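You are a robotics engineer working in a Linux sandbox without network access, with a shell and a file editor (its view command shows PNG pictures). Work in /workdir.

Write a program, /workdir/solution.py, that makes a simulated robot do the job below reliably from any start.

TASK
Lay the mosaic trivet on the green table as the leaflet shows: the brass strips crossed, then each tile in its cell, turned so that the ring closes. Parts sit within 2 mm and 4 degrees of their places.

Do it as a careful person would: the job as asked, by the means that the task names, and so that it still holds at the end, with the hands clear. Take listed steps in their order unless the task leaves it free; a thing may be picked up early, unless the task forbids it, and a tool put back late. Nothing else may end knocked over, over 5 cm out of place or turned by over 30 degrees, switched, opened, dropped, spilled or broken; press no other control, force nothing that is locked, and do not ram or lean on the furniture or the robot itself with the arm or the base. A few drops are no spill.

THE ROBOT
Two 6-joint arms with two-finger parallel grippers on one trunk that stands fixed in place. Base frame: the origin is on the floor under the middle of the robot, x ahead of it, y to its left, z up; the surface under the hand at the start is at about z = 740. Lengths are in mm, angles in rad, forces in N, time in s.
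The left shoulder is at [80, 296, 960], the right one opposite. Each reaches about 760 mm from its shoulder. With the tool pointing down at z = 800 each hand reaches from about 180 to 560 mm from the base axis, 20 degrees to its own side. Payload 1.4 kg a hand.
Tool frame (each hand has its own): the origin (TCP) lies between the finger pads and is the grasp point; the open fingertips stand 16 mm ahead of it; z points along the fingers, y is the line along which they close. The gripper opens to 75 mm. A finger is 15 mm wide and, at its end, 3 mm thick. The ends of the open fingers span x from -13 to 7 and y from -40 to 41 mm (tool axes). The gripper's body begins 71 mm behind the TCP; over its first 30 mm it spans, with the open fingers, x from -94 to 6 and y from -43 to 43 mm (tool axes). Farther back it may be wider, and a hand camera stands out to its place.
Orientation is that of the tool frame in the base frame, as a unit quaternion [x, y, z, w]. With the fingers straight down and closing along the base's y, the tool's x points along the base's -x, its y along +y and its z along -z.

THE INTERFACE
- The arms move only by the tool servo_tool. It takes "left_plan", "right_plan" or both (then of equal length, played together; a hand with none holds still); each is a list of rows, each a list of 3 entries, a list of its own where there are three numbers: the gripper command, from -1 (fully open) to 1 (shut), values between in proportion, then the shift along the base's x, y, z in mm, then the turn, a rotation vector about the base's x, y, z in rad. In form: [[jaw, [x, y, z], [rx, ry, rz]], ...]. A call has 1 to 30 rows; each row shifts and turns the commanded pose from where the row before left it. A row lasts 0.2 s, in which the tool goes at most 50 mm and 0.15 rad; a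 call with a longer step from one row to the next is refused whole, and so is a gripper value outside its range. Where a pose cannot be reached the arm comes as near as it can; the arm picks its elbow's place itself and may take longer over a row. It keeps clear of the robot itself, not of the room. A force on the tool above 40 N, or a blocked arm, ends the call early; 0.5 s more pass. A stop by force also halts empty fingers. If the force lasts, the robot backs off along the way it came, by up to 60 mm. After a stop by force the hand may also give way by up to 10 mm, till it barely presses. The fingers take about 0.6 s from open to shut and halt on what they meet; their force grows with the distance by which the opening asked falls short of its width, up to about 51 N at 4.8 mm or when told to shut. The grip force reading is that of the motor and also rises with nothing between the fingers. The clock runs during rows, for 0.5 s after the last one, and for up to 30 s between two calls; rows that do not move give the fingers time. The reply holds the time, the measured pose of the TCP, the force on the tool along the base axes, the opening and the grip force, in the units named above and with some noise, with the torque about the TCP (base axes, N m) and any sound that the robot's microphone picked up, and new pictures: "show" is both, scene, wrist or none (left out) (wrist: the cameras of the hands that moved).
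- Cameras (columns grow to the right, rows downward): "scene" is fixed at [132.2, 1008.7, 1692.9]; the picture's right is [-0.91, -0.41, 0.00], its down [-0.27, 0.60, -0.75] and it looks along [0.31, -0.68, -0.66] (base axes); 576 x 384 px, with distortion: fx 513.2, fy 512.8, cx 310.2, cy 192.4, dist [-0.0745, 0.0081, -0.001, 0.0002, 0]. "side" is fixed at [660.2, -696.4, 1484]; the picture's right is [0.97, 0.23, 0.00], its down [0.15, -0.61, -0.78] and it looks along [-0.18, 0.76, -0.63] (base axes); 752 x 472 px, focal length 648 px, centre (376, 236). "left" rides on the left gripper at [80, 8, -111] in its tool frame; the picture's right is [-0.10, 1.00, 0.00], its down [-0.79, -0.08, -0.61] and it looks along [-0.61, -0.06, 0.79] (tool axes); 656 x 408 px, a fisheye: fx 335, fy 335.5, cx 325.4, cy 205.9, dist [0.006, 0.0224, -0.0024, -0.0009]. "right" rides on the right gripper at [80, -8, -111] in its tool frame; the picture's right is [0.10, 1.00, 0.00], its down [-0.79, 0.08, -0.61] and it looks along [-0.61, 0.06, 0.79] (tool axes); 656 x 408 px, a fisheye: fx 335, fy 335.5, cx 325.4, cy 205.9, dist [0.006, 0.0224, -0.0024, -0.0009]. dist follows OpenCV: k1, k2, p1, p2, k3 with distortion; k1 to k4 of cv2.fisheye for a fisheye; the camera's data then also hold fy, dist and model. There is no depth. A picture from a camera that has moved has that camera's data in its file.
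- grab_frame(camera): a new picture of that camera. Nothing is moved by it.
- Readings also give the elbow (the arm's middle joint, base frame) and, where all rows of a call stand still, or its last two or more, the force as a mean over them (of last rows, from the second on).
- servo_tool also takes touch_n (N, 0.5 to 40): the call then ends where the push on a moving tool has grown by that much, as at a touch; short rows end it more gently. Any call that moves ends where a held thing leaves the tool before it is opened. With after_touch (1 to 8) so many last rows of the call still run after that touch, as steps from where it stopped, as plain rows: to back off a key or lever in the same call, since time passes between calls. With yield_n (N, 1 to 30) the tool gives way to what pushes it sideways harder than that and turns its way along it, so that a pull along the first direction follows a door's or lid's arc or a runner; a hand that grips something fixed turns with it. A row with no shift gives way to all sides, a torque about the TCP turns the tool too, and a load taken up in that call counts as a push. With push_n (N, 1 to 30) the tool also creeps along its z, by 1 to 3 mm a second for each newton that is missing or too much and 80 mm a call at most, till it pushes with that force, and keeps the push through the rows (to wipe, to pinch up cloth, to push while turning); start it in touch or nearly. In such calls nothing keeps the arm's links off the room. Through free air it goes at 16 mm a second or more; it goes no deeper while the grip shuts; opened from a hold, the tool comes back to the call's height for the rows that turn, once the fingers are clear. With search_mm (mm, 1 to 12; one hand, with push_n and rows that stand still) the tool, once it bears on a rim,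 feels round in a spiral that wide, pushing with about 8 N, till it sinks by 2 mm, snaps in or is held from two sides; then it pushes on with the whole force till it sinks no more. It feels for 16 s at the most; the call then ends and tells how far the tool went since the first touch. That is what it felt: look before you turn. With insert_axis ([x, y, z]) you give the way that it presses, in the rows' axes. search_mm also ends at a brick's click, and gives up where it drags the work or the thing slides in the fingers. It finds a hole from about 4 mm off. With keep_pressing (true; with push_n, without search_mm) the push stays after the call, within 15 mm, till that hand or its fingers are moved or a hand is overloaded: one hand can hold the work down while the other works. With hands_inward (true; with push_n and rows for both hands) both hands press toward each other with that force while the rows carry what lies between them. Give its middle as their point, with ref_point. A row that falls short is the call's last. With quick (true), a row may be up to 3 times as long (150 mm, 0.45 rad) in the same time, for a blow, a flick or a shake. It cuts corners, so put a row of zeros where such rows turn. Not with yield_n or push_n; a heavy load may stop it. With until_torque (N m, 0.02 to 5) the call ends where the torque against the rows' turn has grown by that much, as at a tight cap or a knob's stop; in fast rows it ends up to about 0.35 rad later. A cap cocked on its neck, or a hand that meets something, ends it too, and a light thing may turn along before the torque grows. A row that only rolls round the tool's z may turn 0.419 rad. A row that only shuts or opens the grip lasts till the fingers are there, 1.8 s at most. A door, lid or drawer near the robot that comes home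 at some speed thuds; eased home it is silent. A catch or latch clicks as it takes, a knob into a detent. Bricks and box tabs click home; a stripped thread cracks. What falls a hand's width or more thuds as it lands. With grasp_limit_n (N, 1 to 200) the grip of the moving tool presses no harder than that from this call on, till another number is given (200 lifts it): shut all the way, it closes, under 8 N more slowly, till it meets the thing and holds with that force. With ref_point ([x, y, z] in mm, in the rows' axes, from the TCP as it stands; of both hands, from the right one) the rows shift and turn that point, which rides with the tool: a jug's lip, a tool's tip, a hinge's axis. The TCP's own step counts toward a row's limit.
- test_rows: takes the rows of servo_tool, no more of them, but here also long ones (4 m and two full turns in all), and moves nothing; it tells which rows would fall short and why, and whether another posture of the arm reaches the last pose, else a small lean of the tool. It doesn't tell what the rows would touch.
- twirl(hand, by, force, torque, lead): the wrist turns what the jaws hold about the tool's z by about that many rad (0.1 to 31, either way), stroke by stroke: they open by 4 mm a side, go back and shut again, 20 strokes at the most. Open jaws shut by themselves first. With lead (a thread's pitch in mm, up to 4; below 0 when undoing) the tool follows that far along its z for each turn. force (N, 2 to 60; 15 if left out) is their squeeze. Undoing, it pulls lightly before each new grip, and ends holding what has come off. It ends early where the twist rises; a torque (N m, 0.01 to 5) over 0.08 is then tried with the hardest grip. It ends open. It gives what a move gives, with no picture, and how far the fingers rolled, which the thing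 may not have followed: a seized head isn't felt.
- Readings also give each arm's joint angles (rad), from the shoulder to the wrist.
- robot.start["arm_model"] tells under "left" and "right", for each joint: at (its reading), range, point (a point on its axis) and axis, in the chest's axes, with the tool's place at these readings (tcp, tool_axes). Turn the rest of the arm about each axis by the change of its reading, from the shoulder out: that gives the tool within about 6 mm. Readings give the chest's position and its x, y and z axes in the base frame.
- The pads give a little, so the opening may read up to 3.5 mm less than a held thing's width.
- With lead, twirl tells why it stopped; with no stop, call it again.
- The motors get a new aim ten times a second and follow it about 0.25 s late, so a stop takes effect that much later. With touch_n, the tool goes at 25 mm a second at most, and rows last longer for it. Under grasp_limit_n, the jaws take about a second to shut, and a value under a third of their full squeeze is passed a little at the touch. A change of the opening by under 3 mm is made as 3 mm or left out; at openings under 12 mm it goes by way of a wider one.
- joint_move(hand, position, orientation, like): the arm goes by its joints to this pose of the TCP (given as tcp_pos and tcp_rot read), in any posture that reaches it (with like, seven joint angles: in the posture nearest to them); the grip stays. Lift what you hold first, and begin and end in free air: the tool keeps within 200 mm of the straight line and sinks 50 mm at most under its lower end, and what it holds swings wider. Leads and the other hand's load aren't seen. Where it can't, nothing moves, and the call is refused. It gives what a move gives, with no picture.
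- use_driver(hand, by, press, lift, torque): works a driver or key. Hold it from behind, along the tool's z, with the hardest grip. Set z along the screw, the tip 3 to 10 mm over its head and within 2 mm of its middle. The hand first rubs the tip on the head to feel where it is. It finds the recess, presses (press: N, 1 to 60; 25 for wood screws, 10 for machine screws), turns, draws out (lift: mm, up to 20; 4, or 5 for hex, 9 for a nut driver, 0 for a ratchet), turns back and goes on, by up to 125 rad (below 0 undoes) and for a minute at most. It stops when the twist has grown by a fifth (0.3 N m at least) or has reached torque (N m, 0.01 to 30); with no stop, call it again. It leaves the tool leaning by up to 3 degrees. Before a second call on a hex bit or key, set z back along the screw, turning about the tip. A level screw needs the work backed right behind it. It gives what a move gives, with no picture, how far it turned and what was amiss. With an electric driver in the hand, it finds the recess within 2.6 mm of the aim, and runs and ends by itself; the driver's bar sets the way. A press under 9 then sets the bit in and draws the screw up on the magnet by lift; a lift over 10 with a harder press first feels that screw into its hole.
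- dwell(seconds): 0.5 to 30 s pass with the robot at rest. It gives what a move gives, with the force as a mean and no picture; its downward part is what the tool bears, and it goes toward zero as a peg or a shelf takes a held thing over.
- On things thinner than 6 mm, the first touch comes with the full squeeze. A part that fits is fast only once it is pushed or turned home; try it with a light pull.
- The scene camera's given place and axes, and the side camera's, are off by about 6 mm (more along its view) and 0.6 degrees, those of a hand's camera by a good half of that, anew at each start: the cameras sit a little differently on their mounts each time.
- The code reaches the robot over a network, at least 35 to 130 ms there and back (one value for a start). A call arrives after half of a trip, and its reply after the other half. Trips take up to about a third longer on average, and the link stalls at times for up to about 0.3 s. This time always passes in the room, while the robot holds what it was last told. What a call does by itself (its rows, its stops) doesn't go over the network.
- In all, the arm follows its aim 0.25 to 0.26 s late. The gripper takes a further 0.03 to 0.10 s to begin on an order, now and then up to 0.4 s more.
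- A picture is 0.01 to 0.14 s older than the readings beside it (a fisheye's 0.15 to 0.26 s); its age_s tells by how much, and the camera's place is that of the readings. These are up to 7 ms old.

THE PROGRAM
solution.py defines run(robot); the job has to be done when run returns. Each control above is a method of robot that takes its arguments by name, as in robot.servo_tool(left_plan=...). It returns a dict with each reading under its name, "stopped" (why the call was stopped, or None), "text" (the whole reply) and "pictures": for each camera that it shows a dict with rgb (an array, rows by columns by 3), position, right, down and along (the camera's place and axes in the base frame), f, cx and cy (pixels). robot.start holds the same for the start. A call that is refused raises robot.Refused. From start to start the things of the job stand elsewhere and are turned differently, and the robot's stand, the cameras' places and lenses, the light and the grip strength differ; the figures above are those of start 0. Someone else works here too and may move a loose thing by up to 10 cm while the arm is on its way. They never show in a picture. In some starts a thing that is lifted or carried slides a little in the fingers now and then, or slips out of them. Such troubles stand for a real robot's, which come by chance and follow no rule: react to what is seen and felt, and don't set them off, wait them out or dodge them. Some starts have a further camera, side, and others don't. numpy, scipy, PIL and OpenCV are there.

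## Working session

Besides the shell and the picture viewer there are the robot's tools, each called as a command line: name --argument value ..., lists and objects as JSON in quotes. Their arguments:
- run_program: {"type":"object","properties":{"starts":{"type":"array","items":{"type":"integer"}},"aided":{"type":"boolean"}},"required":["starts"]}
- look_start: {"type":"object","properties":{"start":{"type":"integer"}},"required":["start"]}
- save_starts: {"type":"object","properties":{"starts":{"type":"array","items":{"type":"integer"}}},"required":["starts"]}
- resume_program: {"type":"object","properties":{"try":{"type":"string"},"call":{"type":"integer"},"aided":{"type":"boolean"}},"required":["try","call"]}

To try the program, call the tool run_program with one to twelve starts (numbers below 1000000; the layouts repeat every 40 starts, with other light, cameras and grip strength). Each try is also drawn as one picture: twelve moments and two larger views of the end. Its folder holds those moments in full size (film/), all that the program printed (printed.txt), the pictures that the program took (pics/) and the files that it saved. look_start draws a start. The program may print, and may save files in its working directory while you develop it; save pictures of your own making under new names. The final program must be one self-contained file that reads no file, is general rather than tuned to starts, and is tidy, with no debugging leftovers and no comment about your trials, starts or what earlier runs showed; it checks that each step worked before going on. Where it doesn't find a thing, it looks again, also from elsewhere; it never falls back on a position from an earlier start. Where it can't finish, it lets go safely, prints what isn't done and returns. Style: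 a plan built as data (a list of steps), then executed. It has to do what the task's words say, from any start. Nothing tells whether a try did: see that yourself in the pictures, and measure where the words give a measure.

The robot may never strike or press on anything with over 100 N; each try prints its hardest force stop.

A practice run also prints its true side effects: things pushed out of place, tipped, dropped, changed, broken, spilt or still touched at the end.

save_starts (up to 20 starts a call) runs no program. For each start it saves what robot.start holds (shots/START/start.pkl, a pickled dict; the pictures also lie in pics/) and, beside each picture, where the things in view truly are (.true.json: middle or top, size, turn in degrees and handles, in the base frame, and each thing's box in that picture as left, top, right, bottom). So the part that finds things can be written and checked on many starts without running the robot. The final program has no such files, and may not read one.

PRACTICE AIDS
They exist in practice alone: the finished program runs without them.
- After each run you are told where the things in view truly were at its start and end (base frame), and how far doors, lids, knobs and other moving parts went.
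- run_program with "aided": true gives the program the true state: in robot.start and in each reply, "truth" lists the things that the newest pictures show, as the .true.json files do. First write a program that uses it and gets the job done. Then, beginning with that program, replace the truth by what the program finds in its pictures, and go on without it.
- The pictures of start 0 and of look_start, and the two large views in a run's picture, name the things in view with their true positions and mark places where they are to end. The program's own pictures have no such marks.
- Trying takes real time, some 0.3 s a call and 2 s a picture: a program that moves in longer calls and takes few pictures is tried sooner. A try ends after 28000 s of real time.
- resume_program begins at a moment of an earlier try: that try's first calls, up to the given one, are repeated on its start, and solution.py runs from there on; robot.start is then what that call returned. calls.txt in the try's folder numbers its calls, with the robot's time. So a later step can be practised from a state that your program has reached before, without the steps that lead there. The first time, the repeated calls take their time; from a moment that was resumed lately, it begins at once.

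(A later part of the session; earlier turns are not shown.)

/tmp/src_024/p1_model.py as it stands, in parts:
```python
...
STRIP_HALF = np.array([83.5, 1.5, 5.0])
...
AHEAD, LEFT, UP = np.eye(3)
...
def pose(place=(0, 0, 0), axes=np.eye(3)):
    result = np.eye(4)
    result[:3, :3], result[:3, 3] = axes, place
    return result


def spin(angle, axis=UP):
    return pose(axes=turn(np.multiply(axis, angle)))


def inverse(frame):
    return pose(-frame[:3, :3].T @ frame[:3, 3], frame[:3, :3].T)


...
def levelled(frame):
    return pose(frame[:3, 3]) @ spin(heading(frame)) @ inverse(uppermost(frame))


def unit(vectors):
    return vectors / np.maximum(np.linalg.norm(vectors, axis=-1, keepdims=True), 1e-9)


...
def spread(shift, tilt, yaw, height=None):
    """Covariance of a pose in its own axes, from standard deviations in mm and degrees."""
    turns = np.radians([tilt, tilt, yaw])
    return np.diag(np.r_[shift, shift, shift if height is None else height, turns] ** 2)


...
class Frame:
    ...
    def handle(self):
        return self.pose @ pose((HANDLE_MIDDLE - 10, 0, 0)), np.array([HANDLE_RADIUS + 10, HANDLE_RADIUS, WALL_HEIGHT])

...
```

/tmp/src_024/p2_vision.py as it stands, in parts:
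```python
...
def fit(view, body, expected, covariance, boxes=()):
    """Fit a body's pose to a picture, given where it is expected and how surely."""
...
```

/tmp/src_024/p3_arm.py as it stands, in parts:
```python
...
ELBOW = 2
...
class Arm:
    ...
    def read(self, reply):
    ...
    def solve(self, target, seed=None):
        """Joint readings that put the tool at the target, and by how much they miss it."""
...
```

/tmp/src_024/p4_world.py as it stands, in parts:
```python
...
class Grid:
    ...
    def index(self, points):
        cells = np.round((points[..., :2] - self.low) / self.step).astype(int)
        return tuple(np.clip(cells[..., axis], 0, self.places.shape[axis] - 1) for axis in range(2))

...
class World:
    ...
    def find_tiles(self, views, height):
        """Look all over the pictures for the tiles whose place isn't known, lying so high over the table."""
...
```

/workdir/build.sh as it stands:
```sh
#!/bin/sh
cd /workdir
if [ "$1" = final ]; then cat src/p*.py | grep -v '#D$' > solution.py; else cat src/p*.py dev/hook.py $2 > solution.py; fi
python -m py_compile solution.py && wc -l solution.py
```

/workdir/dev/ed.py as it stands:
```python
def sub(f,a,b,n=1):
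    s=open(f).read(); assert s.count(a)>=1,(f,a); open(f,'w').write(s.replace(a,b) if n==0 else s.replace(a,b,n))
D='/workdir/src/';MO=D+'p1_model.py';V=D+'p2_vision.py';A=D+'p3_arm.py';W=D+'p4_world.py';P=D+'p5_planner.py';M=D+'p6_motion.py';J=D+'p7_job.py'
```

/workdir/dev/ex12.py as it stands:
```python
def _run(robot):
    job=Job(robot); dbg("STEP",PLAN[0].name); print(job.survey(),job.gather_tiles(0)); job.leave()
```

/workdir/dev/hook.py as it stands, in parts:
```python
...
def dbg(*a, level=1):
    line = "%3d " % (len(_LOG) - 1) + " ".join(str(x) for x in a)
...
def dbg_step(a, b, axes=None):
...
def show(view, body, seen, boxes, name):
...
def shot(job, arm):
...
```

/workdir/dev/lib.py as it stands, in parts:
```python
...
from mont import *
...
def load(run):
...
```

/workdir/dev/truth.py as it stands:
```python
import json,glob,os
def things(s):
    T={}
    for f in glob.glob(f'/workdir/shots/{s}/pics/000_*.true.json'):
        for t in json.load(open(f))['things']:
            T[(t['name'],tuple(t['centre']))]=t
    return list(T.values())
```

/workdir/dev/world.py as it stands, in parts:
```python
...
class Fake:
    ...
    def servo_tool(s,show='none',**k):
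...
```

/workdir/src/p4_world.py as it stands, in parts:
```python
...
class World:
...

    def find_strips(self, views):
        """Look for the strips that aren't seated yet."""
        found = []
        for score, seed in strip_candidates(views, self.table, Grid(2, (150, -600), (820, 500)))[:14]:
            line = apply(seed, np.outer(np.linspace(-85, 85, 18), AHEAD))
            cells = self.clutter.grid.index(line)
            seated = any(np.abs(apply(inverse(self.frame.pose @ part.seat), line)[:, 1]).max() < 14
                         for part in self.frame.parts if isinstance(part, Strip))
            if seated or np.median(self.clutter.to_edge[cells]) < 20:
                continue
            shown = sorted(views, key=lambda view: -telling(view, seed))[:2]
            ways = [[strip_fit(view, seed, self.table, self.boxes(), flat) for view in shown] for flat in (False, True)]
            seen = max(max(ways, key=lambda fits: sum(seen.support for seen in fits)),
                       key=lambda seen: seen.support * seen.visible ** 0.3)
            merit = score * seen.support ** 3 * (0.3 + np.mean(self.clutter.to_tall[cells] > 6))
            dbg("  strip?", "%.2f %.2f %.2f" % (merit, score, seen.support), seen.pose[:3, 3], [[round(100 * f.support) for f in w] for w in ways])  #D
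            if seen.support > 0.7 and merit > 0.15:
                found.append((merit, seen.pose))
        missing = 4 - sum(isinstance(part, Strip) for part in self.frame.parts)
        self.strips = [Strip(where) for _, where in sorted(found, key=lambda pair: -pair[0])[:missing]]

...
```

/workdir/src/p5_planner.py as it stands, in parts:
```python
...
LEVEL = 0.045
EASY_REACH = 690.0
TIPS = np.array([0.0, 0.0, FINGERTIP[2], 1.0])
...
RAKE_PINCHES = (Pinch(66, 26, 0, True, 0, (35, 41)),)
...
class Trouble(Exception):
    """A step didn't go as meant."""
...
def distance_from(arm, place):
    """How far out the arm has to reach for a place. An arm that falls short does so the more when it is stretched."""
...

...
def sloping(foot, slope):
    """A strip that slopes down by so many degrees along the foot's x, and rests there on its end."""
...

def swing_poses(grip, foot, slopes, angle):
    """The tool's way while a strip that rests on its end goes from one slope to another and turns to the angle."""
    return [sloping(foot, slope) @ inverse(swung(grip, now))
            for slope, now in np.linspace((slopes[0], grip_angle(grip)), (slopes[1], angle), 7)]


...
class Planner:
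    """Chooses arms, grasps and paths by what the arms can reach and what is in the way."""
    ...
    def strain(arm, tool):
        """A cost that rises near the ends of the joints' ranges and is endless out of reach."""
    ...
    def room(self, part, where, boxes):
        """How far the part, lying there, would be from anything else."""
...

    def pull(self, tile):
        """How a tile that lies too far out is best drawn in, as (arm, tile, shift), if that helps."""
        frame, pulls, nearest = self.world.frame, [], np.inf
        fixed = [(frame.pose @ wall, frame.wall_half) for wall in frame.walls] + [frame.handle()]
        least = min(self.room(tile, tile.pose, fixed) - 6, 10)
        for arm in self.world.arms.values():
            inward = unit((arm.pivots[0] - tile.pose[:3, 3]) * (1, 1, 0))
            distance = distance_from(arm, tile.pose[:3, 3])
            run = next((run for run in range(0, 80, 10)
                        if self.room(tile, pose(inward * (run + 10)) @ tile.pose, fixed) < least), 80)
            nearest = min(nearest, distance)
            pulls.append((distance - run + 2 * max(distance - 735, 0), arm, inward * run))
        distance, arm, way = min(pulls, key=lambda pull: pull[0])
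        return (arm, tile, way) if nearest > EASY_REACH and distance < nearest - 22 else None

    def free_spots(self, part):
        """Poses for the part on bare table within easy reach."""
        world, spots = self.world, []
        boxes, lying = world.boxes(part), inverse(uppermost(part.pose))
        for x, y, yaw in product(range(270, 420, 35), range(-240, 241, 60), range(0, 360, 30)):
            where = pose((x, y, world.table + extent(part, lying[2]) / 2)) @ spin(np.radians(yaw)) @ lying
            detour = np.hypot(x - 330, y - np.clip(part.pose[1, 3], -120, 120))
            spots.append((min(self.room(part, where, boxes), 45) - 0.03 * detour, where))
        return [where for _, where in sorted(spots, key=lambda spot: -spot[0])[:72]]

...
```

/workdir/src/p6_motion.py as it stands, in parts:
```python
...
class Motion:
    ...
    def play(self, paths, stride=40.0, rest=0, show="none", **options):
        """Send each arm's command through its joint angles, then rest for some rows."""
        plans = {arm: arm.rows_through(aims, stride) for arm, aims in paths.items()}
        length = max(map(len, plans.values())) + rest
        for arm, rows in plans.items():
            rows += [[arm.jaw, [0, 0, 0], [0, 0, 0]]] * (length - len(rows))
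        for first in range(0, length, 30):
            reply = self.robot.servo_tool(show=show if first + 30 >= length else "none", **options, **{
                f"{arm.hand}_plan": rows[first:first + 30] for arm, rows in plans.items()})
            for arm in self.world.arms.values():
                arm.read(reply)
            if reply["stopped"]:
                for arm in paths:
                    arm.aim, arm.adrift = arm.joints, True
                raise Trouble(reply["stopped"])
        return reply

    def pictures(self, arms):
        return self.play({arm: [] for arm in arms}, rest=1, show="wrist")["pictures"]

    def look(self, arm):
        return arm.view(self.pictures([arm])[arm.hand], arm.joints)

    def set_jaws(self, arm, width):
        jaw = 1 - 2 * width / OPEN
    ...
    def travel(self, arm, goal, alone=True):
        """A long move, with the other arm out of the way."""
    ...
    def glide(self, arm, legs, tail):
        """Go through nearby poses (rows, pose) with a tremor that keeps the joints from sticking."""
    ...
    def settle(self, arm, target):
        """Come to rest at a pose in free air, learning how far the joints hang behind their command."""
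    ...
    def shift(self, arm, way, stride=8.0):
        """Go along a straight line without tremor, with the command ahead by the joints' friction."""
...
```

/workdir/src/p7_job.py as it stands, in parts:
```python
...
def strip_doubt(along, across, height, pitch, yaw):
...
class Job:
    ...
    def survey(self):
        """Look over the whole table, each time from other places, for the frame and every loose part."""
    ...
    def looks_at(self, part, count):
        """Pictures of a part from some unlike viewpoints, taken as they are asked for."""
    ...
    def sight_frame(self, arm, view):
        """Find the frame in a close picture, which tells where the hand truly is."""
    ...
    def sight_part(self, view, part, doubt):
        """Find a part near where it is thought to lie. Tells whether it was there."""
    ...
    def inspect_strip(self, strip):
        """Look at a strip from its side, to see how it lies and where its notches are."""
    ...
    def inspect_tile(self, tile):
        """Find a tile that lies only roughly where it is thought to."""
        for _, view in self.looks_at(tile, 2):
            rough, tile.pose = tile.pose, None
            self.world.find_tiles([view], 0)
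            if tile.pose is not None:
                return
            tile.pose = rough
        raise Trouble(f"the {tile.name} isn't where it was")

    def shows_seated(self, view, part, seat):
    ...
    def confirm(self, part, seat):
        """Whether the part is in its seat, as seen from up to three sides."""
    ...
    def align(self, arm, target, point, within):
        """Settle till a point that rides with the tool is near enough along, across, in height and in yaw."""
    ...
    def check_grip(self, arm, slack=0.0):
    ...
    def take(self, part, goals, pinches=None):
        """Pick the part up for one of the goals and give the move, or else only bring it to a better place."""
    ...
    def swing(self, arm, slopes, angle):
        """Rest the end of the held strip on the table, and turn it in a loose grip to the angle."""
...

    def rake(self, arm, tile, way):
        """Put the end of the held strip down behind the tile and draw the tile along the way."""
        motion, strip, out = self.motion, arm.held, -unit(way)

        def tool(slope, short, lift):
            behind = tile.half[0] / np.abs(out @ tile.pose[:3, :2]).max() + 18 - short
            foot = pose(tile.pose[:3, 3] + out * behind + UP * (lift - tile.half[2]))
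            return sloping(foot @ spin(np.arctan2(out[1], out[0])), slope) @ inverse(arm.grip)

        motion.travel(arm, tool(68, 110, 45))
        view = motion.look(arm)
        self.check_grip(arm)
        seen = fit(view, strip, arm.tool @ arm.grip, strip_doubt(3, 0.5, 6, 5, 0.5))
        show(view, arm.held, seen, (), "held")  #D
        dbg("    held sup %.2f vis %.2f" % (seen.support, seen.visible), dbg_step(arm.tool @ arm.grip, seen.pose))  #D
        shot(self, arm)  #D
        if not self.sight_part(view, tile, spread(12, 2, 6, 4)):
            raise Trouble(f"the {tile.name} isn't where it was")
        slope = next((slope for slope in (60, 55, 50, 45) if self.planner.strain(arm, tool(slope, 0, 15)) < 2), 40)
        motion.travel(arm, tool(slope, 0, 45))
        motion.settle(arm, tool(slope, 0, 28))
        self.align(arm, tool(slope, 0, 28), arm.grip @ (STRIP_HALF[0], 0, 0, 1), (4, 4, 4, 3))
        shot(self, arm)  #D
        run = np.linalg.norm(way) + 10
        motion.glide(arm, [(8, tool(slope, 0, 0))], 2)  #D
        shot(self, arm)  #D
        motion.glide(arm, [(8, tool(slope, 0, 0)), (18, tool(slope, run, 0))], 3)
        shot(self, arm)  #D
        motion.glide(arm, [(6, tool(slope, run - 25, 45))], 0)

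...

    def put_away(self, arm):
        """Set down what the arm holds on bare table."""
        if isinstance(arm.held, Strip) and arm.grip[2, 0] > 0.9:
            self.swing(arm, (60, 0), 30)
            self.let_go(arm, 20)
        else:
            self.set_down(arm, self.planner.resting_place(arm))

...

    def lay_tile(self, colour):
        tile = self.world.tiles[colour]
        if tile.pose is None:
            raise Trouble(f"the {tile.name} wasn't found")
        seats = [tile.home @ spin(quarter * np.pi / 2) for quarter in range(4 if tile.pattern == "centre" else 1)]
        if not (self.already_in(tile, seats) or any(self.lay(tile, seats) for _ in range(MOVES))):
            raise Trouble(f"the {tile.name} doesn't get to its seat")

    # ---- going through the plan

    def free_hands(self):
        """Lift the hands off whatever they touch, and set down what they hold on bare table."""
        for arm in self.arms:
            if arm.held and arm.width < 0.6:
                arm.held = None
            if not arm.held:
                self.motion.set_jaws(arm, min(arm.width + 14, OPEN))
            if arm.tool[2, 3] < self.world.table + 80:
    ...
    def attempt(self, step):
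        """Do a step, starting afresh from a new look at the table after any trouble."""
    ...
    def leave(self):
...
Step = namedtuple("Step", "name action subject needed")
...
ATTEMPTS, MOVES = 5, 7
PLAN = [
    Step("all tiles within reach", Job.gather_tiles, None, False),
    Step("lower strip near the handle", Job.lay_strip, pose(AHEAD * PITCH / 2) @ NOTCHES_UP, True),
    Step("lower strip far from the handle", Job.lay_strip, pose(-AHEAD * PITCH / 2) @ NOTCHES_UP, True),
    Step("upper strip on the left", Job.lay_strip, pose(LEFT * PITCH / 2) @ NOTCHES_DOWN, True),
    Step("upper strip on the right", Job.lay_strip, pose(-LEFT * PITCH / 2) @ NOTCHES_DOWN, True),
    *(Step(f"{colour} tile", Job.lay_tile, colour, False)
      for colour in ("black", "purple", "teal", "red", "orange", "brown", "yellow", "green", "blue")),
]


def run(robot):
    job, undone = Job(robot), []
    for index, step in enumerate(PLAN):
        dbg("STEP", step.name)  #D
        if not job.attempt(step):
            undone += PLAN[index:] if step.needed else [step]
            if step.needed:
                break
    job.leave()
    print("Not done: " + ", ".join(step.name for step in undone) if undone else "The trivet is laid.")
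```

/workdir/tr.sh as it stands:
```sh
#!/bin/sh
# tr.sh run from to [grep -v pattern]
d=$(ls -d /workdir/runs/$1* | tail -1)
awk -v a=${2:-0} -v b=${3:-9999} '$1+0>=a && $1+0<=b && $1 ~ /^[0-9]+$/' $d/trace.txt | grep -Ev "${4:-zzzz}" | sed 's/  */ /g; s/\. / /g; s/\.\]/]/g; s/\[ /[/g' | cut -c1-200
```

```bash
cd /workdir; ./tr.sh 027_start26 36 52 'zzzz'; cd dev; python - <<'E'
from lib import *
L=load('027_start26')
for i in range(37,51):
    n,k,r=L[i]
    print(i,len(k.get('left_plan',[])),round(r['time'],1),np.round(r['left_tcp_pos']),np.round(r['left_joint angles'],2)[[1,3,4]].tolist(),r['left_wrist_force'])
E
cd ..; ./tr.sh 027_start15 16 60 'glide|strip\?|frame sup|align|part sup' | head -30
```

```text
 37 model [333 -11 808] slope 55 lean 22 true [332.0, -12.0, 811.0] 60.0 124 [740.0, 883.0] tile [752.0, 282.0, 746.0] -175.0 w 1.8
 41 held sup 0.92 vis 0.79 [-0.2 -0.9 3.3] [0 3.6 0.4]
 42 model [667 288 869] slope 67 lean 36 true [638.0, 284.0, 859.0] 177.0 66 [781.0, 938.0] tile [752.0, 282.0, 746.0] -175.0 w 1.8
 42 part sup 0.81 vis 1.00 [-20.6 4.3 8.4] [-1.4 -0 1.5]
 44 glide [2 10 -7 16 0 -1] [-2.1 -0.9 -7 ] [-0 -0 0 0 -0 -0]
 44 align [-4.5 -0.9 -9.2 -0.1]
 45 glide [1 2 -5 9 2 2] [-0.6 -0.1 -0.8] [-1 -6 4 -9 -0 0]
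 45 align [-1.3 0.1 -1.5 0.1]
 46 model [767 287 838] slope 45 lean 58 true [757.0, 285.0, 835.0] 179.0 45 [772.0, 897.0] tile [808.0, 281.0, 746.0] 179.0 w 1.8
 47 glide [1 -2 -8 0 5 3] [1.8 0 4.6] [-1 -7 6 -12 -1 -0]
 48 model [770 287 816] slope 45 lean 58 true [761.0, 285.0, 814.0] 179.0 43 [753.0, 875.0] tile [808.0, 281.0, 746.0] 179.0 w 1.8
 49 glide [-1 3 -3 6 -2 -1] [-0.4 0.3 -1.8] [-1 -7 6 -12 -1 -0]
 50 model [677 288 809] slope 45 lean 58 true [668.0, 285.0, 809.0] 179.0 44 [747.0, 870.0] tile [808.0, 281.0, 746.0] 179.0 w 1.8
 51 glide [-7 -12 30 -24 -12 -8] [-2.8 2.7 -0.8] [-1 -7 6 -12 -1 -0]
37 1 121.9 [359.  38. 869.] [0.65, 1.53, 1.09] [-0.1, 0.4, -1.0]
38 7 124.0 [360.  38. 913.] [0.6, 1.42, 1.25] [-0.4, -0.7, -0.8]
39 30 130.6 [642. 284. 934.] [1.11, 0.37, 1.12] [0.3, -1.2, -0.2]
40 10 133.3 [640. 284. 931.] [1.11, 0.38, 1.12] [0.9, -0.1, -0.2]
41 1 134.1 [640. 284. 931.] [1.11, 0.38, 1.12] [0.3, -0.5, 0.7]
42 1 135.1 [640. 284. 930.] [1.11, 0.38, 1.12] [0.2, 0.7, -0.1]
43 26 141.2 [715. 281. 898.] [1.0, 0.91, 0.33] [-3.0, -0.1, 0.2]
44 16 145.1 [716. 281. 870.] [1.04, 0.93, 0.28] [-0.3, -0.7, -0.5]
45 14 148.6 [718. 282. 876.] [1.03, 0.93, 0.28] [-0.7, -0.6, 0.0]
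46 1 149.4 [718. 282. 876.] [1.03, 0.93, 0.28] [-0.4, -0.2, 0.3]
47 10 152.1 [720. 282. 853.] [1.05, 0.99, 0.18] [2.8, 0.0, -0.4]
48 1 152.9 [720. 282. 852.] [1.05, 0.99, 0.18] [0.9, -0.5, 0.2]
49 29 159.5 [625. 284. 847.] [0.7, 1.67, -0.13] [0.2, 0.3, 0.0]
50 1 160.3 [625. 284. 847.] [0.7, 1.67, -0.13] [0.2, -0.6, 0.3]
 16 frame 6 [531 -90 751.9] -0.0030708836304552075 [66.6 -7.6 2.4 -1.6]
 16 strips [[349.0, -46.0, 743.0], [547.0, -295.0, 744.0], [546.0, -323.0, 749.0], [531.0, -223.0, 744.0]]
 16 tiles {'black': [371.0, 96.0, 745.0], 'orange': [764.0, 198.0, 745.0], 'red': [561.0, -405.0, 746.0], 'purple': [683.0, 43.0, 745.0], 'teal': [673.0, 203.0, 745.0], 'green': [415.0, 173.0, 744.0],
 16 errors [array([-4., -8., -13., -23., -4., 2., -10., 1., -4]), array([-3., -4., 8., 45., -13., -72., 12., 1., -1])]
 16 pull orange tile left [-79 11 0]
 19 side 0.96 0.91
 19 side sup 0.96 vis 1.00 notch 2.50 [347.9 -47.7 745.7] [-2.3 1.3]
 19 move brass strip left cost 4.0 False lean 10 back 14 twist 0 from [348 -48] to [305 -120]
 26 touch 0.5 [-2.8 0.9 0.5]
 29 width 1.9
 35 pull orange tile left [-79 11 0]
 38 side 0.99 0.90
 38 side sup 0.99 vis 1.00 notch 0.81 [304.8 -120.3 749.1] [0.8 1.5]
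 38 move brass strip left cost 1.8 True lean 35 back 66 twist 0 from [305 -120] to [305 -180]
 44 touch -1.4 [-1.7 0.5 -1.4]
 47 width 1.7
 54 model [332 47 806] slope 54 lean 23 true [329.0, 41.0, 809.0] 60.0 128 [740.0, 878.0] tile [761.0, 191.0, 746.0] -76.0 w 1.9
 58 held sup 0.75 vis 0.82 [-0 -0.5 -3.8] [0 4.8 0.2]
 59 model [670 207 862] slope 67 lean 36 true [662.0, 203.0, 854.0] 170.0 70 [774.0, 934.0] tile [761.0, 191.0, 746.0] -76.0 w 1.9
```

```bash
cd /workdir; PYTHONPATH=dev python - <<'E'
from ed import *
s=open(J).read()
a=s.index("    def rake(self, arm, tile, way):"); b=s.index("    def put_away(")
s=s[:a]+'''    def sight_from_rake(self, arm, tile):
        """Find the tile from a place that the arm reaches with ease, and see that the strip points down."""
        tools = (raking_pose(arm, tile.pose[:3, 3] + inward(arm, tile) * short + UP * 55, 62)
                 for short in range(60, 400, 20))
        self.motion.travel(arm, next(tool for tool in tools if arm.solve(tool)[0][ELBOW] > 1.1))
        view = self.motion.look(arm)
        self.check_grip(arm)
        seen = fit(view, arm.held, arm.tool @ arm.grip, strip_doubt(3, 0.5, 6, 5, 0.5))  #D
        show(view, arm.held, seen, (), "held")  #D
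        dbg("    held sup %.2f vis %.2f" % (seen.support, seen.visible), dbg_step(arm.tool @ arm.grip, seen.pose))  #D
        shot(self, arm)  #D
        if fit(view, arm.held, arm.tool @ arm.grip, strip_doubt(3, 0.5, 6, 5, 0.5)).support < 0.45:
            raise Trouble("the strip hasn't swung round")
        if not (self.sight_part(view, tile, spread(10, 2, 10, 3)) or self.world.find_again(tile, view)):
            raise Trouble(f"the {tile.name} isn't where it was")

    def rake(self, arm, tile, way):
        """Put the end of the held strip down behind the tile and draw the tile along the way."""
        along = unit(way)
        behind = tile.pose[:3, 3] - along * (tile.half[0] / np.abs(along @ tile.pose[:3, :2]).max() + 9)

        def tool(slope, run, lift):
            overhang = -inward(arm, tile) * 2 * tile.half[2] / np.tan(np.radians(slope))
            return raking_pose(arm, behind + overhang + along * run + UP * (lift - tile.half[2]), slope)

        slope = next((slope for slope in (60, 55, 50, 45) if self.planner.strain(arm, tool(slope, 0, 15)) < 2), 40)
        self.motion.travel(arm, tool(slope, 0, 60))
        self.motion.settle(arm, tool(slope, 0, 30))
        self.align(arm, tool(slope, 0, 30), arm.grip @ (STRIP_HALF[0], 0, 0, 1), (4, 3, 5, 3))
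        shot(self, arm)  #D
        run = np.linalg.norm(way) + 9
        self.motion.glide(arm, [(8, tool(slope, 0, -3)), (16, tool(slope, run, -2))], 2)
        shot(self, arm)  #D
        self.motion.glide(arm, [(3, tool(slope, run - 14, 5)), (5, tool(slope, run - 14, 60))], 1)
        tile.pose = pose(way) @ tile.pose

    def take_rake(self, arm):
        """Take a standing strip by its end and swing it round till it points along the fingers."""
        for _ in range(MOVES):
            strip = min((strip for strip in self.world.strips if not strip.flat), default=None,
                        key=lambda strip: np.linalg.norm(strip.pose[:2, 3] - (330, 120 * arm.side)))
            if strip is None:
                break
            if not strip.inspected:
                self.inspect_strip(strip)
            elif self.take(strip, {arm: self.planner.free_spots(strip)}, RAKE_PINCHES):
                arm.grip = arm.grip @ spin(np.pi * (arm.grip[2, 2] > 0), AHEAD)
                arm.grip = arm.grip @ spin(np.pi * (arm.grip[0, 0] > 0))
                self.swing(arm, (100, 125), 103)
                return self.motion.shift(arm, UP * 45)
        raise Trouble("there is no strip to rake with")

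    def gather_tiles(self, _):
        """See that every tile is found, and rake in with a strip those that lie too far out for the fingers."""
        for tile in self.world.tiles.values():
            if tile.pose is None:
                continue
            arm = min(self.arms, key=lambda arm: distance_from(arm, tile.pose[:3, 3]))
            if self.planner.pull(arm, tile, FULL_REACH) is None:
                continue
            self.take_rake(arm)
            for _ in range(4):
                self.sight_from_rake(arm, tile)
                way = self.planner.pull(arm, tile, FULL_REACH - 20)
                dbg("  pull", tile.name, arm.hand, tile.pose[:3, 3], way)  #D
                if way is None:
                    break
                self.rake(arm, tile, way)
            self.put_away(arm)
            self.survey()
        if any(tile.pose is None for tile in self.world.tiles.values()):
            raise Trouble("a tile wasn't found")

'''+s[b:]
s=s.replace('''        for _, view in self.looks_at(tile, 2):
            rough, tile.pose = tile.pose, None
            self.world.find_tiles([view], 0)
            if tile.pose is not None:
                return
            tile.pose = rough
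        raise Trouble(f"the {tile.name} isn't where it was")
''','''        if not any(self.world.find_again(tile, view) for _, view in self.looks_at(tile, 2)):
            raise Trouble(f"the {tile.name} isn't where it was")
''')
open(J,'w').write(s)
sub(W,'''    def find_strips(self, views):''','''    def find_again(self, tile, view):
        """Look all over a picture for a tile on the table. Tells whether it was found."""
        earlier, tile.pose = tile.pose, None
        self.find_tiles([view], 0)
        found = tile.pose is not None
        tile.pose = tile.pose if found else earlier
        return found

    def find_strips(self, views):''')
s=open(P).read()
a=s.index("    def pull(self, tile):"); b=s.index("    def free_spots(")
s=s[:a]+'''    def pull(self, arm, tile, reach):
        """The shift, nearly square to one of its sides, that best draws in a tile from beyond the reach, if any does."""
        frame, ways = self.world.frame, [np.zeros(3)]
        fixed = [(frame.pose @ wall, frame.wall_half) for wall in frame.walls] + [frame.handle()]
        least = min(self.room(tile, tile.pose, fixed) - 8, 6)
        for quarter, slant in product(range(4), (0.1, 0.35)):
            along = unit((levelled(tile.pose) @ spin(quarter * np.pi / 2))[:3, 0] + slant * inward(arm, tile))
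            ways.append(along * next((run for run in range(0, 60, 10)
                                      if self.room(tile, pose(along * (run + 10)) @ tile.pose, fixed) < least), 60))
        distances = [distance_from(arm, tile.pose[:3, 3] + way) for way in ways]
        return ways[np.argmin(distances)] if distances[0] > reach and min(distances) < distances[0] - 15 else None

'''+s[b:]
s=s.replace("EASY_REACH = 690.0","FULL_REACH = 690.0")
s=s.replace('''def swing_poses(''','''def inward(arm, part):
    return unit((arm.pivots[0] - part.pose[:3, 3]) * (1, 1, 0))


def raking_pose(arm, foot, slope):
    """The tool when the strip that it holds slopes down and away from the shoulder to this place."""
    ahead, aside, _ = foot - arm.pivots[0]
    return sloping(pose(foot) @ spin(np.arctan2(aside, ahead)), slope) @ inverse(arm.grip)


def swing_poses(''')
open(P,'w').write(s)
E
./build.sh dev dev/ex12.py; cd dev; python - <<'E'
from lib import *
for n in (6,15,26,7,0,1,2,3,13,17):
    W=pickle.load(open(f'/tmp/w{n}.pkl','rb')); P=Planner(W)
    for t in W.tiles.values():
        if t.pose is None: continue
        arm=min(W.arms.values(),key=lambda a:distance_from(a,t.pose[:3,3]))
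        d=distance_from(arm,t.pose[:3,3])
        if d>660: print(n,t.name,arm.hand,round(d),P.pull(arm,t,660))
E
```

```text
2119 solution.py
6 orange tile left 708 [-52.85 -28.41   0.  ]
15 orange tile left 726 [-59.31  -9.08   0.  ]
15 purple tile left 688 [-59.95  -2.46   0.  ]
26 teal tile left 731 [-59.88  -3.85   0.  ]
7 teal tile right 706 [-59.35  -8.79   0.  ]
7 blue tile right 662 [-59.98  -1.61   0.  ]
7 yellow tile right 661 [-59.46  -8.02   0.  ]
0 yellow tile right 677 [-49.98   1.57   0.  ]
2 black tile left 667 [-56.93  18.96   0.  ]
3 yellow tile left 680 [-59.87   3.91   0.  ]
```

run_program --starts '[26,6,7]' --aided true

```text
start 26: the program ran to its end; ended at 256 s after 87 calls; force stops 0; side effects: none; picture: runs/028_start26/film.png
truly, at the start (base frame, mm): brass strip middle [481.0, -185.0, 753.0], turned 0.0 degrees; brass strip middle [259.0, -72.0, 745.0], turned 74.0 degrees; brass strip middle [481.0, -257.0, 753.0], turned 0.0 degrees; brass strip middle [480.0, -293.0, 753.0], turned 0.0 degrees; blue mosaic tile middle [647.0, -163.0, 746.0], turned -96.0 degrees; orange mosaic tile middle [517.0, 240.0, 746.0], turned 0.0 degrees; green mosaic tile middle [410.0, 215.0, 746.0], turned 6.0 degrees; red mosaic tile middle [647.0, -297.0, 746.0], turned -28.0 degrees; black mosaic tile middle [544.0, 315.0, 746.0], turned 33.0 degrees; teal mosaic tile middle [752.0, 282.0, 746.0], turned -175.0 degrees; yellow mosaic tile middle [657.0, -56.0, 746.0], turned 154.0 degrees; purple mosaic tile middle [636.0, 172.0, 746.0], turned -160.0 degrees; brown mosaic tile middle [327.0, 145.0, 746.0], turned 110.0 degrees; amber carafe middle [420.0, -380.0, 774.0], turned -90.0 degrees; walnut ring middle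 [460.0, -504.0, 745.0], turned -86.0 degrees; grounds glass middle [515.0, -380.0, 774.0], turned -90.0 degrees
truly, at the end (base frame, mm): brass strip middle [481.0, -185.0, 753.0], turned 0.0 degrees; brass strip middle [306.0, -174.0, 745.0], turned 90.0 degrees; brass strip middle [481.0, -257.0, 753.0], turned 0.0 degrees; brass strip middle [480.0, -293.0, 753.0], turned 0.0 degrees; blue mosaic tile middle [647.0, -163.0, 746.0], turned -96.0 degrees; orange mosaic tile middle [517.0, 240.0, 746.0], turned 0.0 degrees; green mosaic tile middle [410.0, 215.0, 746.0], turned 6.0 degrees; red mosaic tile middle [647.0, -297.0, 746.0], turned -28.0 degrees; black mosaic tile middle [544.0, 315.0, 746.0], turned 33.0 degrees; teal mosaic tile middle [654.0, 267.0, 746.0], turned -172.0 degrees; yellow mosaic tile middle [657.0, -56.0, 746.0], turned 154.0 degrees; purple mosaic tile middle [636.0, 172.0, 746.0], turned -160.0 degrees; brown mosaic tile middle [327.0, 145.0, 746.0], turned 110.0 degrees; amber carafe middle [420.0, -380.0, 774.0], turned -90.0 degrees; walnut ring middle [460.0, -504.0, 745.0], turned -86.0 degrees; grounds glass middle [515.0, -380.0, 774.0], turned -90.0 degrees
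 37 model [333. -10. 808.] slope 55 lean 22 true [328.0, -15.0, 809.0] 60.0 128 [740.0, 878.0] tile [752.0, 282.0, 746.0] -175.0 w 1.8
 41 model [622. 288. 878.] slope 63 lean 40 true [613.0, 283.0, 871.0] 178.0 66 [793.0, 950.0] tile [752.0, 282.0, 746.0] -175.0 w 1.8
 44 model [754. 291. 835.] slope 51 lean 52 true [746.0, 288.0, 827.0] 179.0 51 [759.0, 896.0] tile [742.0, 281.0, 746.0] -174.0 w 1.8
 46 model [692. 288. 809.] slope 49 lean 54 true [687.0, 285.0, 805.0] 179.0 48 [740.0, 871.0] tile [704.0, 275.0, 746.0] -167.0 w 1.8
 50 model [607. 285. 871.] slope 63 lean 40 true [604.0, 283.0, 867.0] 178.0 61 [791.0, 943.0] tile [704.0, 275.0, 746.0] -167.0 w 1.8
 53 model [707. 282. 838.] slope 56 lean 47 true [702.0, 278.0, 833.0] 178.0 55 [761.0, 904.0] tile [704.0, 275.0, 746.0] -167.0 w 1.8
 55 model [646. 274. 812.] slope 54 lean 49 true [642.0, 271.0, 809.0] 178.0 52 [740.0, 878.0] tile [657.0, -56.0, 746.0] 154.0 w 1.8
 59 model [560. 275. 875.] slope 62 lean 41 true [558.0, 272.0, 872.0] 177.0 60 [797.0, 947.0] tile [657.0, -56.0, 746.0] 154.0 w 1.8
 65 model [ 307. -183.  748.] slope -1 lean 31 true [306.0, -174.0, 745.0] 90.0 0 [740.0, 750.0] tile [657.0, -56.0, 746.0] 154.0 w 1.6
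None None
calls 88 pictures 60 cpu 49

start 6: the program ran to its end; ended at 251 s after 88 calls; force stops 0; side effects: none; picture: runs/028_start6/film.png
truly, at the start (base frame, mm): brass strip middle [478.0, -158.0, 745.0], turned -8.0 degrees; brass strip middle [492.0, -235.0, 753.0], turned -1.0 degrees; brass strip middle [491.0, -271.0, 753.0], turned -1.0 degrees; brass strip middle [491.0, -307.0, 753.0], turned -1.0 degrees; blue mosaic tile middle [699.0, -256.0, 746.0], turned 0.0 degrees; orange mosaic tile middle [784.0, 232.0, 746.0], turned -141.0 degrees; green mosaic tile middle [368.0, -62.0, 746.0], turned 79.0 degrees; red mosaic tile middle [713.0, -353.0, 746.0], turned 6.0 degrees; black mosaic tile middle [462.0, 99.0, 746.0], turned 140.0 degrees; teal mosaic tile middle [363.0, 198.0, 746.0], turned 0.0 degrees; yellow mosaic tile middle [623.0, -214.0, 746.0], turned 161.0 degrees; purple mosaic tile middle [518.0, 246.0, 746.0], turned -165.0 degrees; brown mosaic tile middle [583.0, 121.0, 746.0], turned -23.0 degrees; amber carafe middle [470.0, -430.0, 774.0], turned -90.0 degrees; walnut ring middle [510.0, -554.0, 745.0], turned -86.0 degrees; grounds glass middle [565.0, -430.0, 774.0], turned -90.0 degrees
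truly, at the end (base frame, mm): brass strip middle [270.0, -176.0, 745.0], turned -90.0 degrees; brass strip middle [492.0, -235.0, 753.0], turned -1.0 degrees; brass strip middle [491.0, -271.0, 753.0], turned -1.0 degrees; brass strip middle [491.0, -307.0, 753.0], turned -1.0 degrees; blue mosaic tile middle [699.0, -256.0, 746.0], turned 0.0 degrees; orange mosaic tile middle [713.0, 210.0, 746.0], turned -171.0 degrees; green mosaic tile middle [368.0, -62.0, 746.0], turned 79.0 degrees; red mosaic tile middle [713.0, -353.0, 746.0], turned 6.0 degrees; black mosaic tile middle [462.0, 99.0, 746.0], turned 140.0 degrees; teal mosaic tile middle [363.0, 198.0, 746.0], turned 0.0 degrees; yellow mosaic tile middle [623.0, -214.0, 746.0], turned 161.0 degrees; purple mosaic tile middle [518.0, 246.0, 746.0], turned -165.0 degrees; brown mosaic tile middle [583.0, 121.0, 746.0], turned -23.0 degrees; amber carafe middle [470.0, -430.0, 774.0], turned -90.0 degrees; strip holder middle [492.0, -253.0, 747.0], turned -91.0 degrees; grounds glass middle [565.0, -430.0, 774.0], turned -90.0 degrees
 36 model [269. 186. 805.] slope 55 lean 22 true [271.0, 179.0, 808.0] -89.0 128 [740.0, 877.0] tile [784.0, 232.0, 746.0] -141.0 w 1.9
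 40 model [648. 255. 875.] slope 63 lean 40 true [638.0, 252.0, 869.0] -7.0 66 [791.0, 947.0] tile [784.0, 232.0, 746.0] -141.0 w 1.9
 44 model [785. 254. 837.] slope 50 lean 53 true [776.0, 249.0, 827.0] -5.0 53 [757.0, 897.0] tile [784.0, 232.0, 746.0] -141.0 w 1.9
 46 model [736. 227. 808.] slope 48 lean 55 true [734.0, 225.0, 803.0] -6.0 46 [739.0, 866.0] tile [748.0, 219.0, 746.0] -153.0 w 1.9
 50 model [646. 223. 863.] slope 63 lean 40 true [643.0, 221.0, 859.0] -8.0 61 [784.0, 934.0] tile [743.0, 217.0, 746.0] -156.0 w 1.9
 54 model [751. 234. 837.] slope 55 lean 48 true [748.0, 229.0, 832.0] -7.0 53 [763.0, 902.0] tile [743.0, 217.0, 746.0] -156.0 w 1.9
 56 model [692. 217. 814.] slope 54 lean 49 true [693.0, 213.0, 812.0] -8.0 48 [747.0, 878.0] tile [713.0, 210.0, 746.0] -171.0 w 1.9
 60 model [600. 222. 869.] slope 62 lean 41 true [601.0, 219.0, 867.0] -9.0 57 [795.0, 940.0] tile [713.0, 210.0, 746.0] -171.0 w 1.9
 66 model [ 271. -186.  752.] slope -1 lean 31 true [270.0, -176.0, 745.0] -90.0 1 [740.0, 751.0] tile [713.0, 210.0, 746.0] -171.0 w 1.8
None None
calls 89 pictures 60 cpu 52

start 7: the program ran to its end; ended at 222 s after 77 calls; force stops 0; side effects: none; picture: runs/028_start7/film.png
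truly, at the start (base frame, mm): brass strip middle [503.0, -210.0, 745.0], turned -175.0 degrees; brass strip middle [498.0, -419.0, 745.0], turned -3.0 degrees; brass strip middle [457.0, -334.0, 753.0], turned -1.0 degrees; brass strip middle [456.0, -370.0, 753.0], turned -1.0 degrees; blue mosaic tile middle [717.0, -267.0, 746.0], turned 1.0 degrees; orange mosaic tile middle [631.0, 96.0, 746.0], turned 42.0 degrees; green mosaic tile middle [479.0, 180.0, 746.0], turned -23.0 degrees; red mosaic tile middle [631.0, -287.0, 746.0], turned 5.0 degrees; black mosaic tile middle [353.0, -71.0, 746.0], turned 48.0 degrees; teal mosaic tile middle [711.0, -33.0, 746.0], turned -87.0 degrees; yellow mosaic tile middle [709.0, -190.0, 746.0], turned -173.0 degrees; purple mosaic tile middle [391.0, 78.0, 746.0], turned -150.0 degrees; brown mosaic tile middle [507.0, 79.0, 746.0], turned 102.0 degrees; strip holder middle [457.0, -316.0, 747.0], turned -91.0 degrees; trivet frame middle [554.0, -90.0, 751.0], turned -90.0 degrees; amber carafe middle [470.0, -480.0, 774.0], turned -90.0 degrees
truly, at the end (base frame, mm): brass strip middle [344.0, 120.0, 745.0], turned -120.0 degrees; brass strip middle [498.0, -419.0, 745.0], turned -3.0 degrees; brass strip middle [457.0, -334.0, 753.0], turned -1.0 degrees; brass strip middle [456.0, -370.0, 753.0], turned -1.0 degrees; blue mosaic tile middle [717.0, -267.0, 746.0], turned 1.0 degrees; orange mosaic tile middle [631.0, 96.0, 746.0], turned 42.0 degrees; green mosaic tile middle [479.0, 180.0, 746.0], turned -23.0 degrees; red mosaic tile middle [631.0, -287.0, 746.0], turned 5.0 degrees; black mosaic tile middle [353.0, -71.0, 746.0], turned 48.0 degrees; teal mosaic tile middle [663.0, -42.0, 746.0], turned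 -83.0 degrees; yellow mosaic tile middle [709.0, -190.0, 746.0], turned -173.0 degrees; purple mosaic tile middle [391.0, 78.0, 746.0], turned -150.0 degrees; brown mosaic tile middle [507.0, 79.0, 746.0], turned 102.0 degrees; strip holder middle [457.0, -316.0, 747.0], turned -91.0 degrees; amber carafe middle [470.0, -480.0, 774.0], turned -90.0 degrees; grounds glass middle [565.0, -480.0, 774.0], turned -90.0 degrees
 35 model [ 270. -245.  807.] slope 55 lean 22 true [272.0, -238.0, 809.0] -92.0 127 [740.0, 879.0] tile [717.0, -267.0, 746.0] 1.0 w 1.9
 39 model [600. -79. 876.] slope 63 lean 40 true [595.0, -86.0, 869.0] -158.0 65 [791.0, 947.0] tile [717.0, -267.0, 746.0] 1.0 w 1.9
 43 model [714. -35. 838.] slope 55 lean 48 true [709.0, -41.0, 828.0] -159.0 58 [755.0, 902.0] tile [717.0, -267.0, 746.0] 1.0 w 1.9
 45 model [657. -43. 818.] slope 53 lean 50 true [655.0, -48.0, 810.0] -158.0 54 [740.0, 881.0] tile [717.0, -267.0, 746.0] 1.0 w 1.9
 49 model [569. -73. 873.] slope 62 lean 41 true [566.0, -79.0, 866.0] -157.0 63 [790.0, 943.0] tile [717.0, -267.0, 746.0] 1.0 w 1.9
 55 model [342. 126. 749.] slope -1 lean 31 true [344.0, 119.0, 745.0] -120.0 0 [740.0, 750.0] tile [717.0, -267.0, 746.0] 1.0 w 1.7
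None None
calls 78 pictures 53 cpu 50
```

```bash
cd /workdir; grep -E "pull|TROUBLE|held sup|part sup" runs/028_start*/trace.txt | cut -c6-140 | head -40; PYTHONPATH=dev python - <<'E'
from ed import *
sub(J,'''        self.motion.travel(arm, tool(slope, 0, 60))
        self.motion.settle(arm, tool(slope, 0, 30))
        self.align(arm, tool(slope, 0, 30), arm.grip''','''        self.motion.travel(arm, tool(slope, 0, 70))
        self.motion.settle(arm, tool(slope, 0, 40))
        self.align(arm, tool(slope, 0, 40), arm.grip''')
sub(J,"[(8, tool(slope, 0, -3)), (16, tool(slope, run, -2))]","[(10, tool(slope, 0, -3)), (16, tool(slope, run, -2))]")
s=open(J).read()
s=s.replace('''        shot(self, arm)  #D
''','')
s=s.replace('''        seen = fit(view, arm.held, arm.tool @ arm.grip, strip_doubt(3, 0.5, 6, 5, 0.5))  #D
        show(view, arm.held, seen, (), "held")  #D
        dbg("    held sup %.2f vis %.2f" % (seen.support, seen.visible), dbg_step(arm.tool @ arm.grip, seen.pose))  #D
        if fit(view, arm.held, arm.tool @ arm.grip, strip_doubt(3, 0.5, 6, 5, 0.5)).support < 0.45:
''','''        seen = fit(view, arm.held, arm.tool @ arm.grip, strip_doubt(3, 0.5, 6, 5, 0.5))
        show(view, arm.held, seen, (), "held")  #D
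        dbg("    held sup %.2f vis %.2f" % (seen.support, seen.visible), dbg_step(arm.tool @ arm.grip, seen.pose))  #D
        if seen.support < 0.4:
''')
s=s.replace('''    def lay_tile(self, colour):
        tile = self.world.tiles[colour]
        if tile.pose is None:
''','''    def lay_tile(self, colour):
        tile = self.world.tiles[colour]
        if tile in self.world.frame.parts:
            return
        if tile.pose is None:
''')
s=s.replace('''    # ---- going through the plan
''','''    def check_tiles(self, _):
        """Look at the whole trivet once more, and lay any tile that isn't in its seat."""
        frame, tiles = self.world.frame, self.world.tiles
        unseen = [tile for tile in tiles.values() if tile in frame.parts]
        for arm, view in self.looks_at(unseen[0], 2) if unseen else ():
            if self.sight_frame(arm, view):
                unseen = [tile for tile in unseen if not self.shows_seated(view, tile, tile.seat)]
            if not unseen:
                break
        for tile in unseen:
            if not self.confirm(tile, tile.seat):
                frame.parts.remove(tile)
                raise Trouble(f"the {tile.name} has left its seat")
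        for colour in tiles:
            self.lay_tile(colour)

    # ---- going through the plan
''')
a=s.index("def run(robot):")
s=s[:a].replace('''"yellow", "green", "blue")),
]''','''"yellow", "green", "blue")),
    Step("every tile in its seat", Job.check_tiles, None, True),
]''')+'''def run(robot):
    job, undone = Job(robot), []
    for index, step in enumerate(PLAN):
        dbg("STEP", step.name)  #D
        if not job.attempt(step) and step.needed:
            undone = PLAN[index:]
            break
    job.leave()
    if undone:
        loose = [tile.name for tile in job.world.tiles.values() if tile not in job.world.frame.parts]
        print(f"Not done: {undone[0].name}, and what follows. Not laid: {', '.join(loose)}.")
    else:
        print("The trivet is laid.")
'''
open(J,'w').write(s)
sub(M,'''            reply = self.robot.servo_tool(show=show if first + 30 >= length else "none", **options, **{
                f"{arm.hand}_plan": rows[first:first + 30] for arm, rows in plans.items()})
            for arm in self.world.arms.values():
                arm.read(reply)
            if reply["stopped"]:
                for arm in paths:
                    arm.aim, arm.adrift = arm.joints, True
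                raise Trouble(reply["stopped"])
        return reply
''','''            try:
                reply = self.robot.servo_tool(show=show if first + 30 >= length else "none", **options, **{
                    f"{arm.hand}_plan": rows[first:first + 30] for arm, rows in plans.items()})
            except self.robot.Refused as refusal:
                self.break_off(paths, refusal)
            for arm in self.world.arms.values():
                arm.read(reply)
            if reply["stopped"]:
                self.break_off(paths, reply["stopped"])
        return reply

    @staticmethod
    def break_off(arms, reason):
        for arm in arms:
            arm.aim, arm.adrift = arm.joints, True
        raise Trouble(reason)
''')
E
./build.sh; cp -r src /tmp/src_029
```

```text
028_start26/trace.txt: 23     part sup 0.66 vis 1.00 [-2.1 -8.3 -0.7] [-0.  -0.7 -0.4]
028_start26/trace.txt: 27     part sup 0.89 vis 1.00 [-5.  -0.7 -0.1] [0.  0.7 0.2]
028_start26/trace.txt: 40     held sup 0.91 vis 0.82 [ 0.2 -0.5 -3.2] [0.  5.9 0.3]
028_start26/trace.txt: 41     part sup 0.81 vis 1.00 [-1.1  1.3 -0.7] [-0.9  0.1  1.3]
028_start26/trace.txt: 41   pull teal tile left [761.3 288.2 744.9] [-59.8  -4.4   0. ]
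028_start26/trace.txt: 49     held sup 0.95 vis 0.79 [ 0.2 -0.8  4.1] [0.  2.8 0.4]
028_start26/trace.txt: 50     part sup 0.79 vis 1.00 [-8.1  7.1  0.7] [ 0.5 -0.4  7.1]
028_start26/trace.txt: 50   pull teal tile left [710.3 277.5 745.6] [-59.2  -9.6   0. ]
028_start26/trace.txt: 58     held sup 0.90 vis 0.82 [-0.4 -0.8  5.2] [ 0.  -0.8  0.1]
028_start26/trace.txt: 59     part sup 0.85 vis 1.00 [-10.    0.4  -0.1] [-0.  -0.1 -4.4]
028_start26/trace.txt: 59   pull teal tile left [660.9 269.9 745.5] None
028_start6/trace.txt: 23     part sup 0.86 vis 1.00 [ 7.  -6.1  2.8] [-0.  -0.3 -0.6]
028_start6/trace.txt: 27     part sup 0.62 vis 1.00 [-6.9  2.5 -0.3] [-0.   0.1  0.2]
028_start6/trace.txt: 39     held sup 0.97 vis 0.79 [ 0.1 -0.6 -3.8] [0.  6.5 0.3]
028_start6/trace.txt: 40     part sup 0.89 vis 1.00 [ 7.6  2.2 -1. ] [ 0.2 -0.2  0.2]
028_start6/trace.txt: 40   pull orange tile left [794.2 236.4 744.4] [-52.8 -28.4   0. ]
028_start6/trace.txt: 49     held sup 0.97 vis 0.78 [-2.2 -1.2  9.3] [ 0.  -5.7 -0.1]
028_start6/trace.txt: 50     part sup 0.95 vis 1.00 [-3.1 15.9  2.4] [ -0.7  -0.  -15.3]
028_start6/trace.txt: 50   pull orange tile left [751.7 220.4 746.7] [-57.6 -16.8   0. ]
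028_start6/trace.txt: 59     held sup 0.92 vis 0.80 [-2.1 -0.9  9. ] [ 0.  -7.5 -0.1]
028_start6/trace.txt: 60     part sup 0.93 vis 1.00 [ 1.9 27.   1.5] [ -0.7  -0.2 -14.6]
028_start6/trace.txt: 60   pull orange tile left [719.5 212.9 748.2] None
028_start7/trace.txt: 22     part sup 0.78 vis 1.00 [ 1.1  1.7 -0.1] [ 0.  -0.1 -0.5]
028_start7/trace.txt: 26     part sup 0.85 vis 1.00 [-2.1 -1.7 -0.4] [0.  0.4 0. ]
028_start7/trace.txt: 38     held sup 0.80 vis 0.84 [ 0.2  0.2 -5.4] [-0.   3.2 -0.1]
028_start7/trace.txt: 39     part sup 0.81 vis 1.00 [-6.   1.5  0.9] [ 0.5 -0.  -0.2]
028_start7/trace.txt: 39   pull teal tile right [714.5 -26.6 746.5] [-59.4  -8.2   0. ]
028_start7/trace.txt: 48     held sup 0.90 vis 0.87 [ 1.   0.  -5.8] [-0.  -0.1  0.1]
028_start7/trace.txt: 49     part sup 0.68 vis 1.00 [ 1.2 11.1  1.3] [-0.3  0.1  3.8]
028_start7/trace.txt: 49   pull teal tile right [666.2 -35.4 747.7] None
2142 solution.py
```

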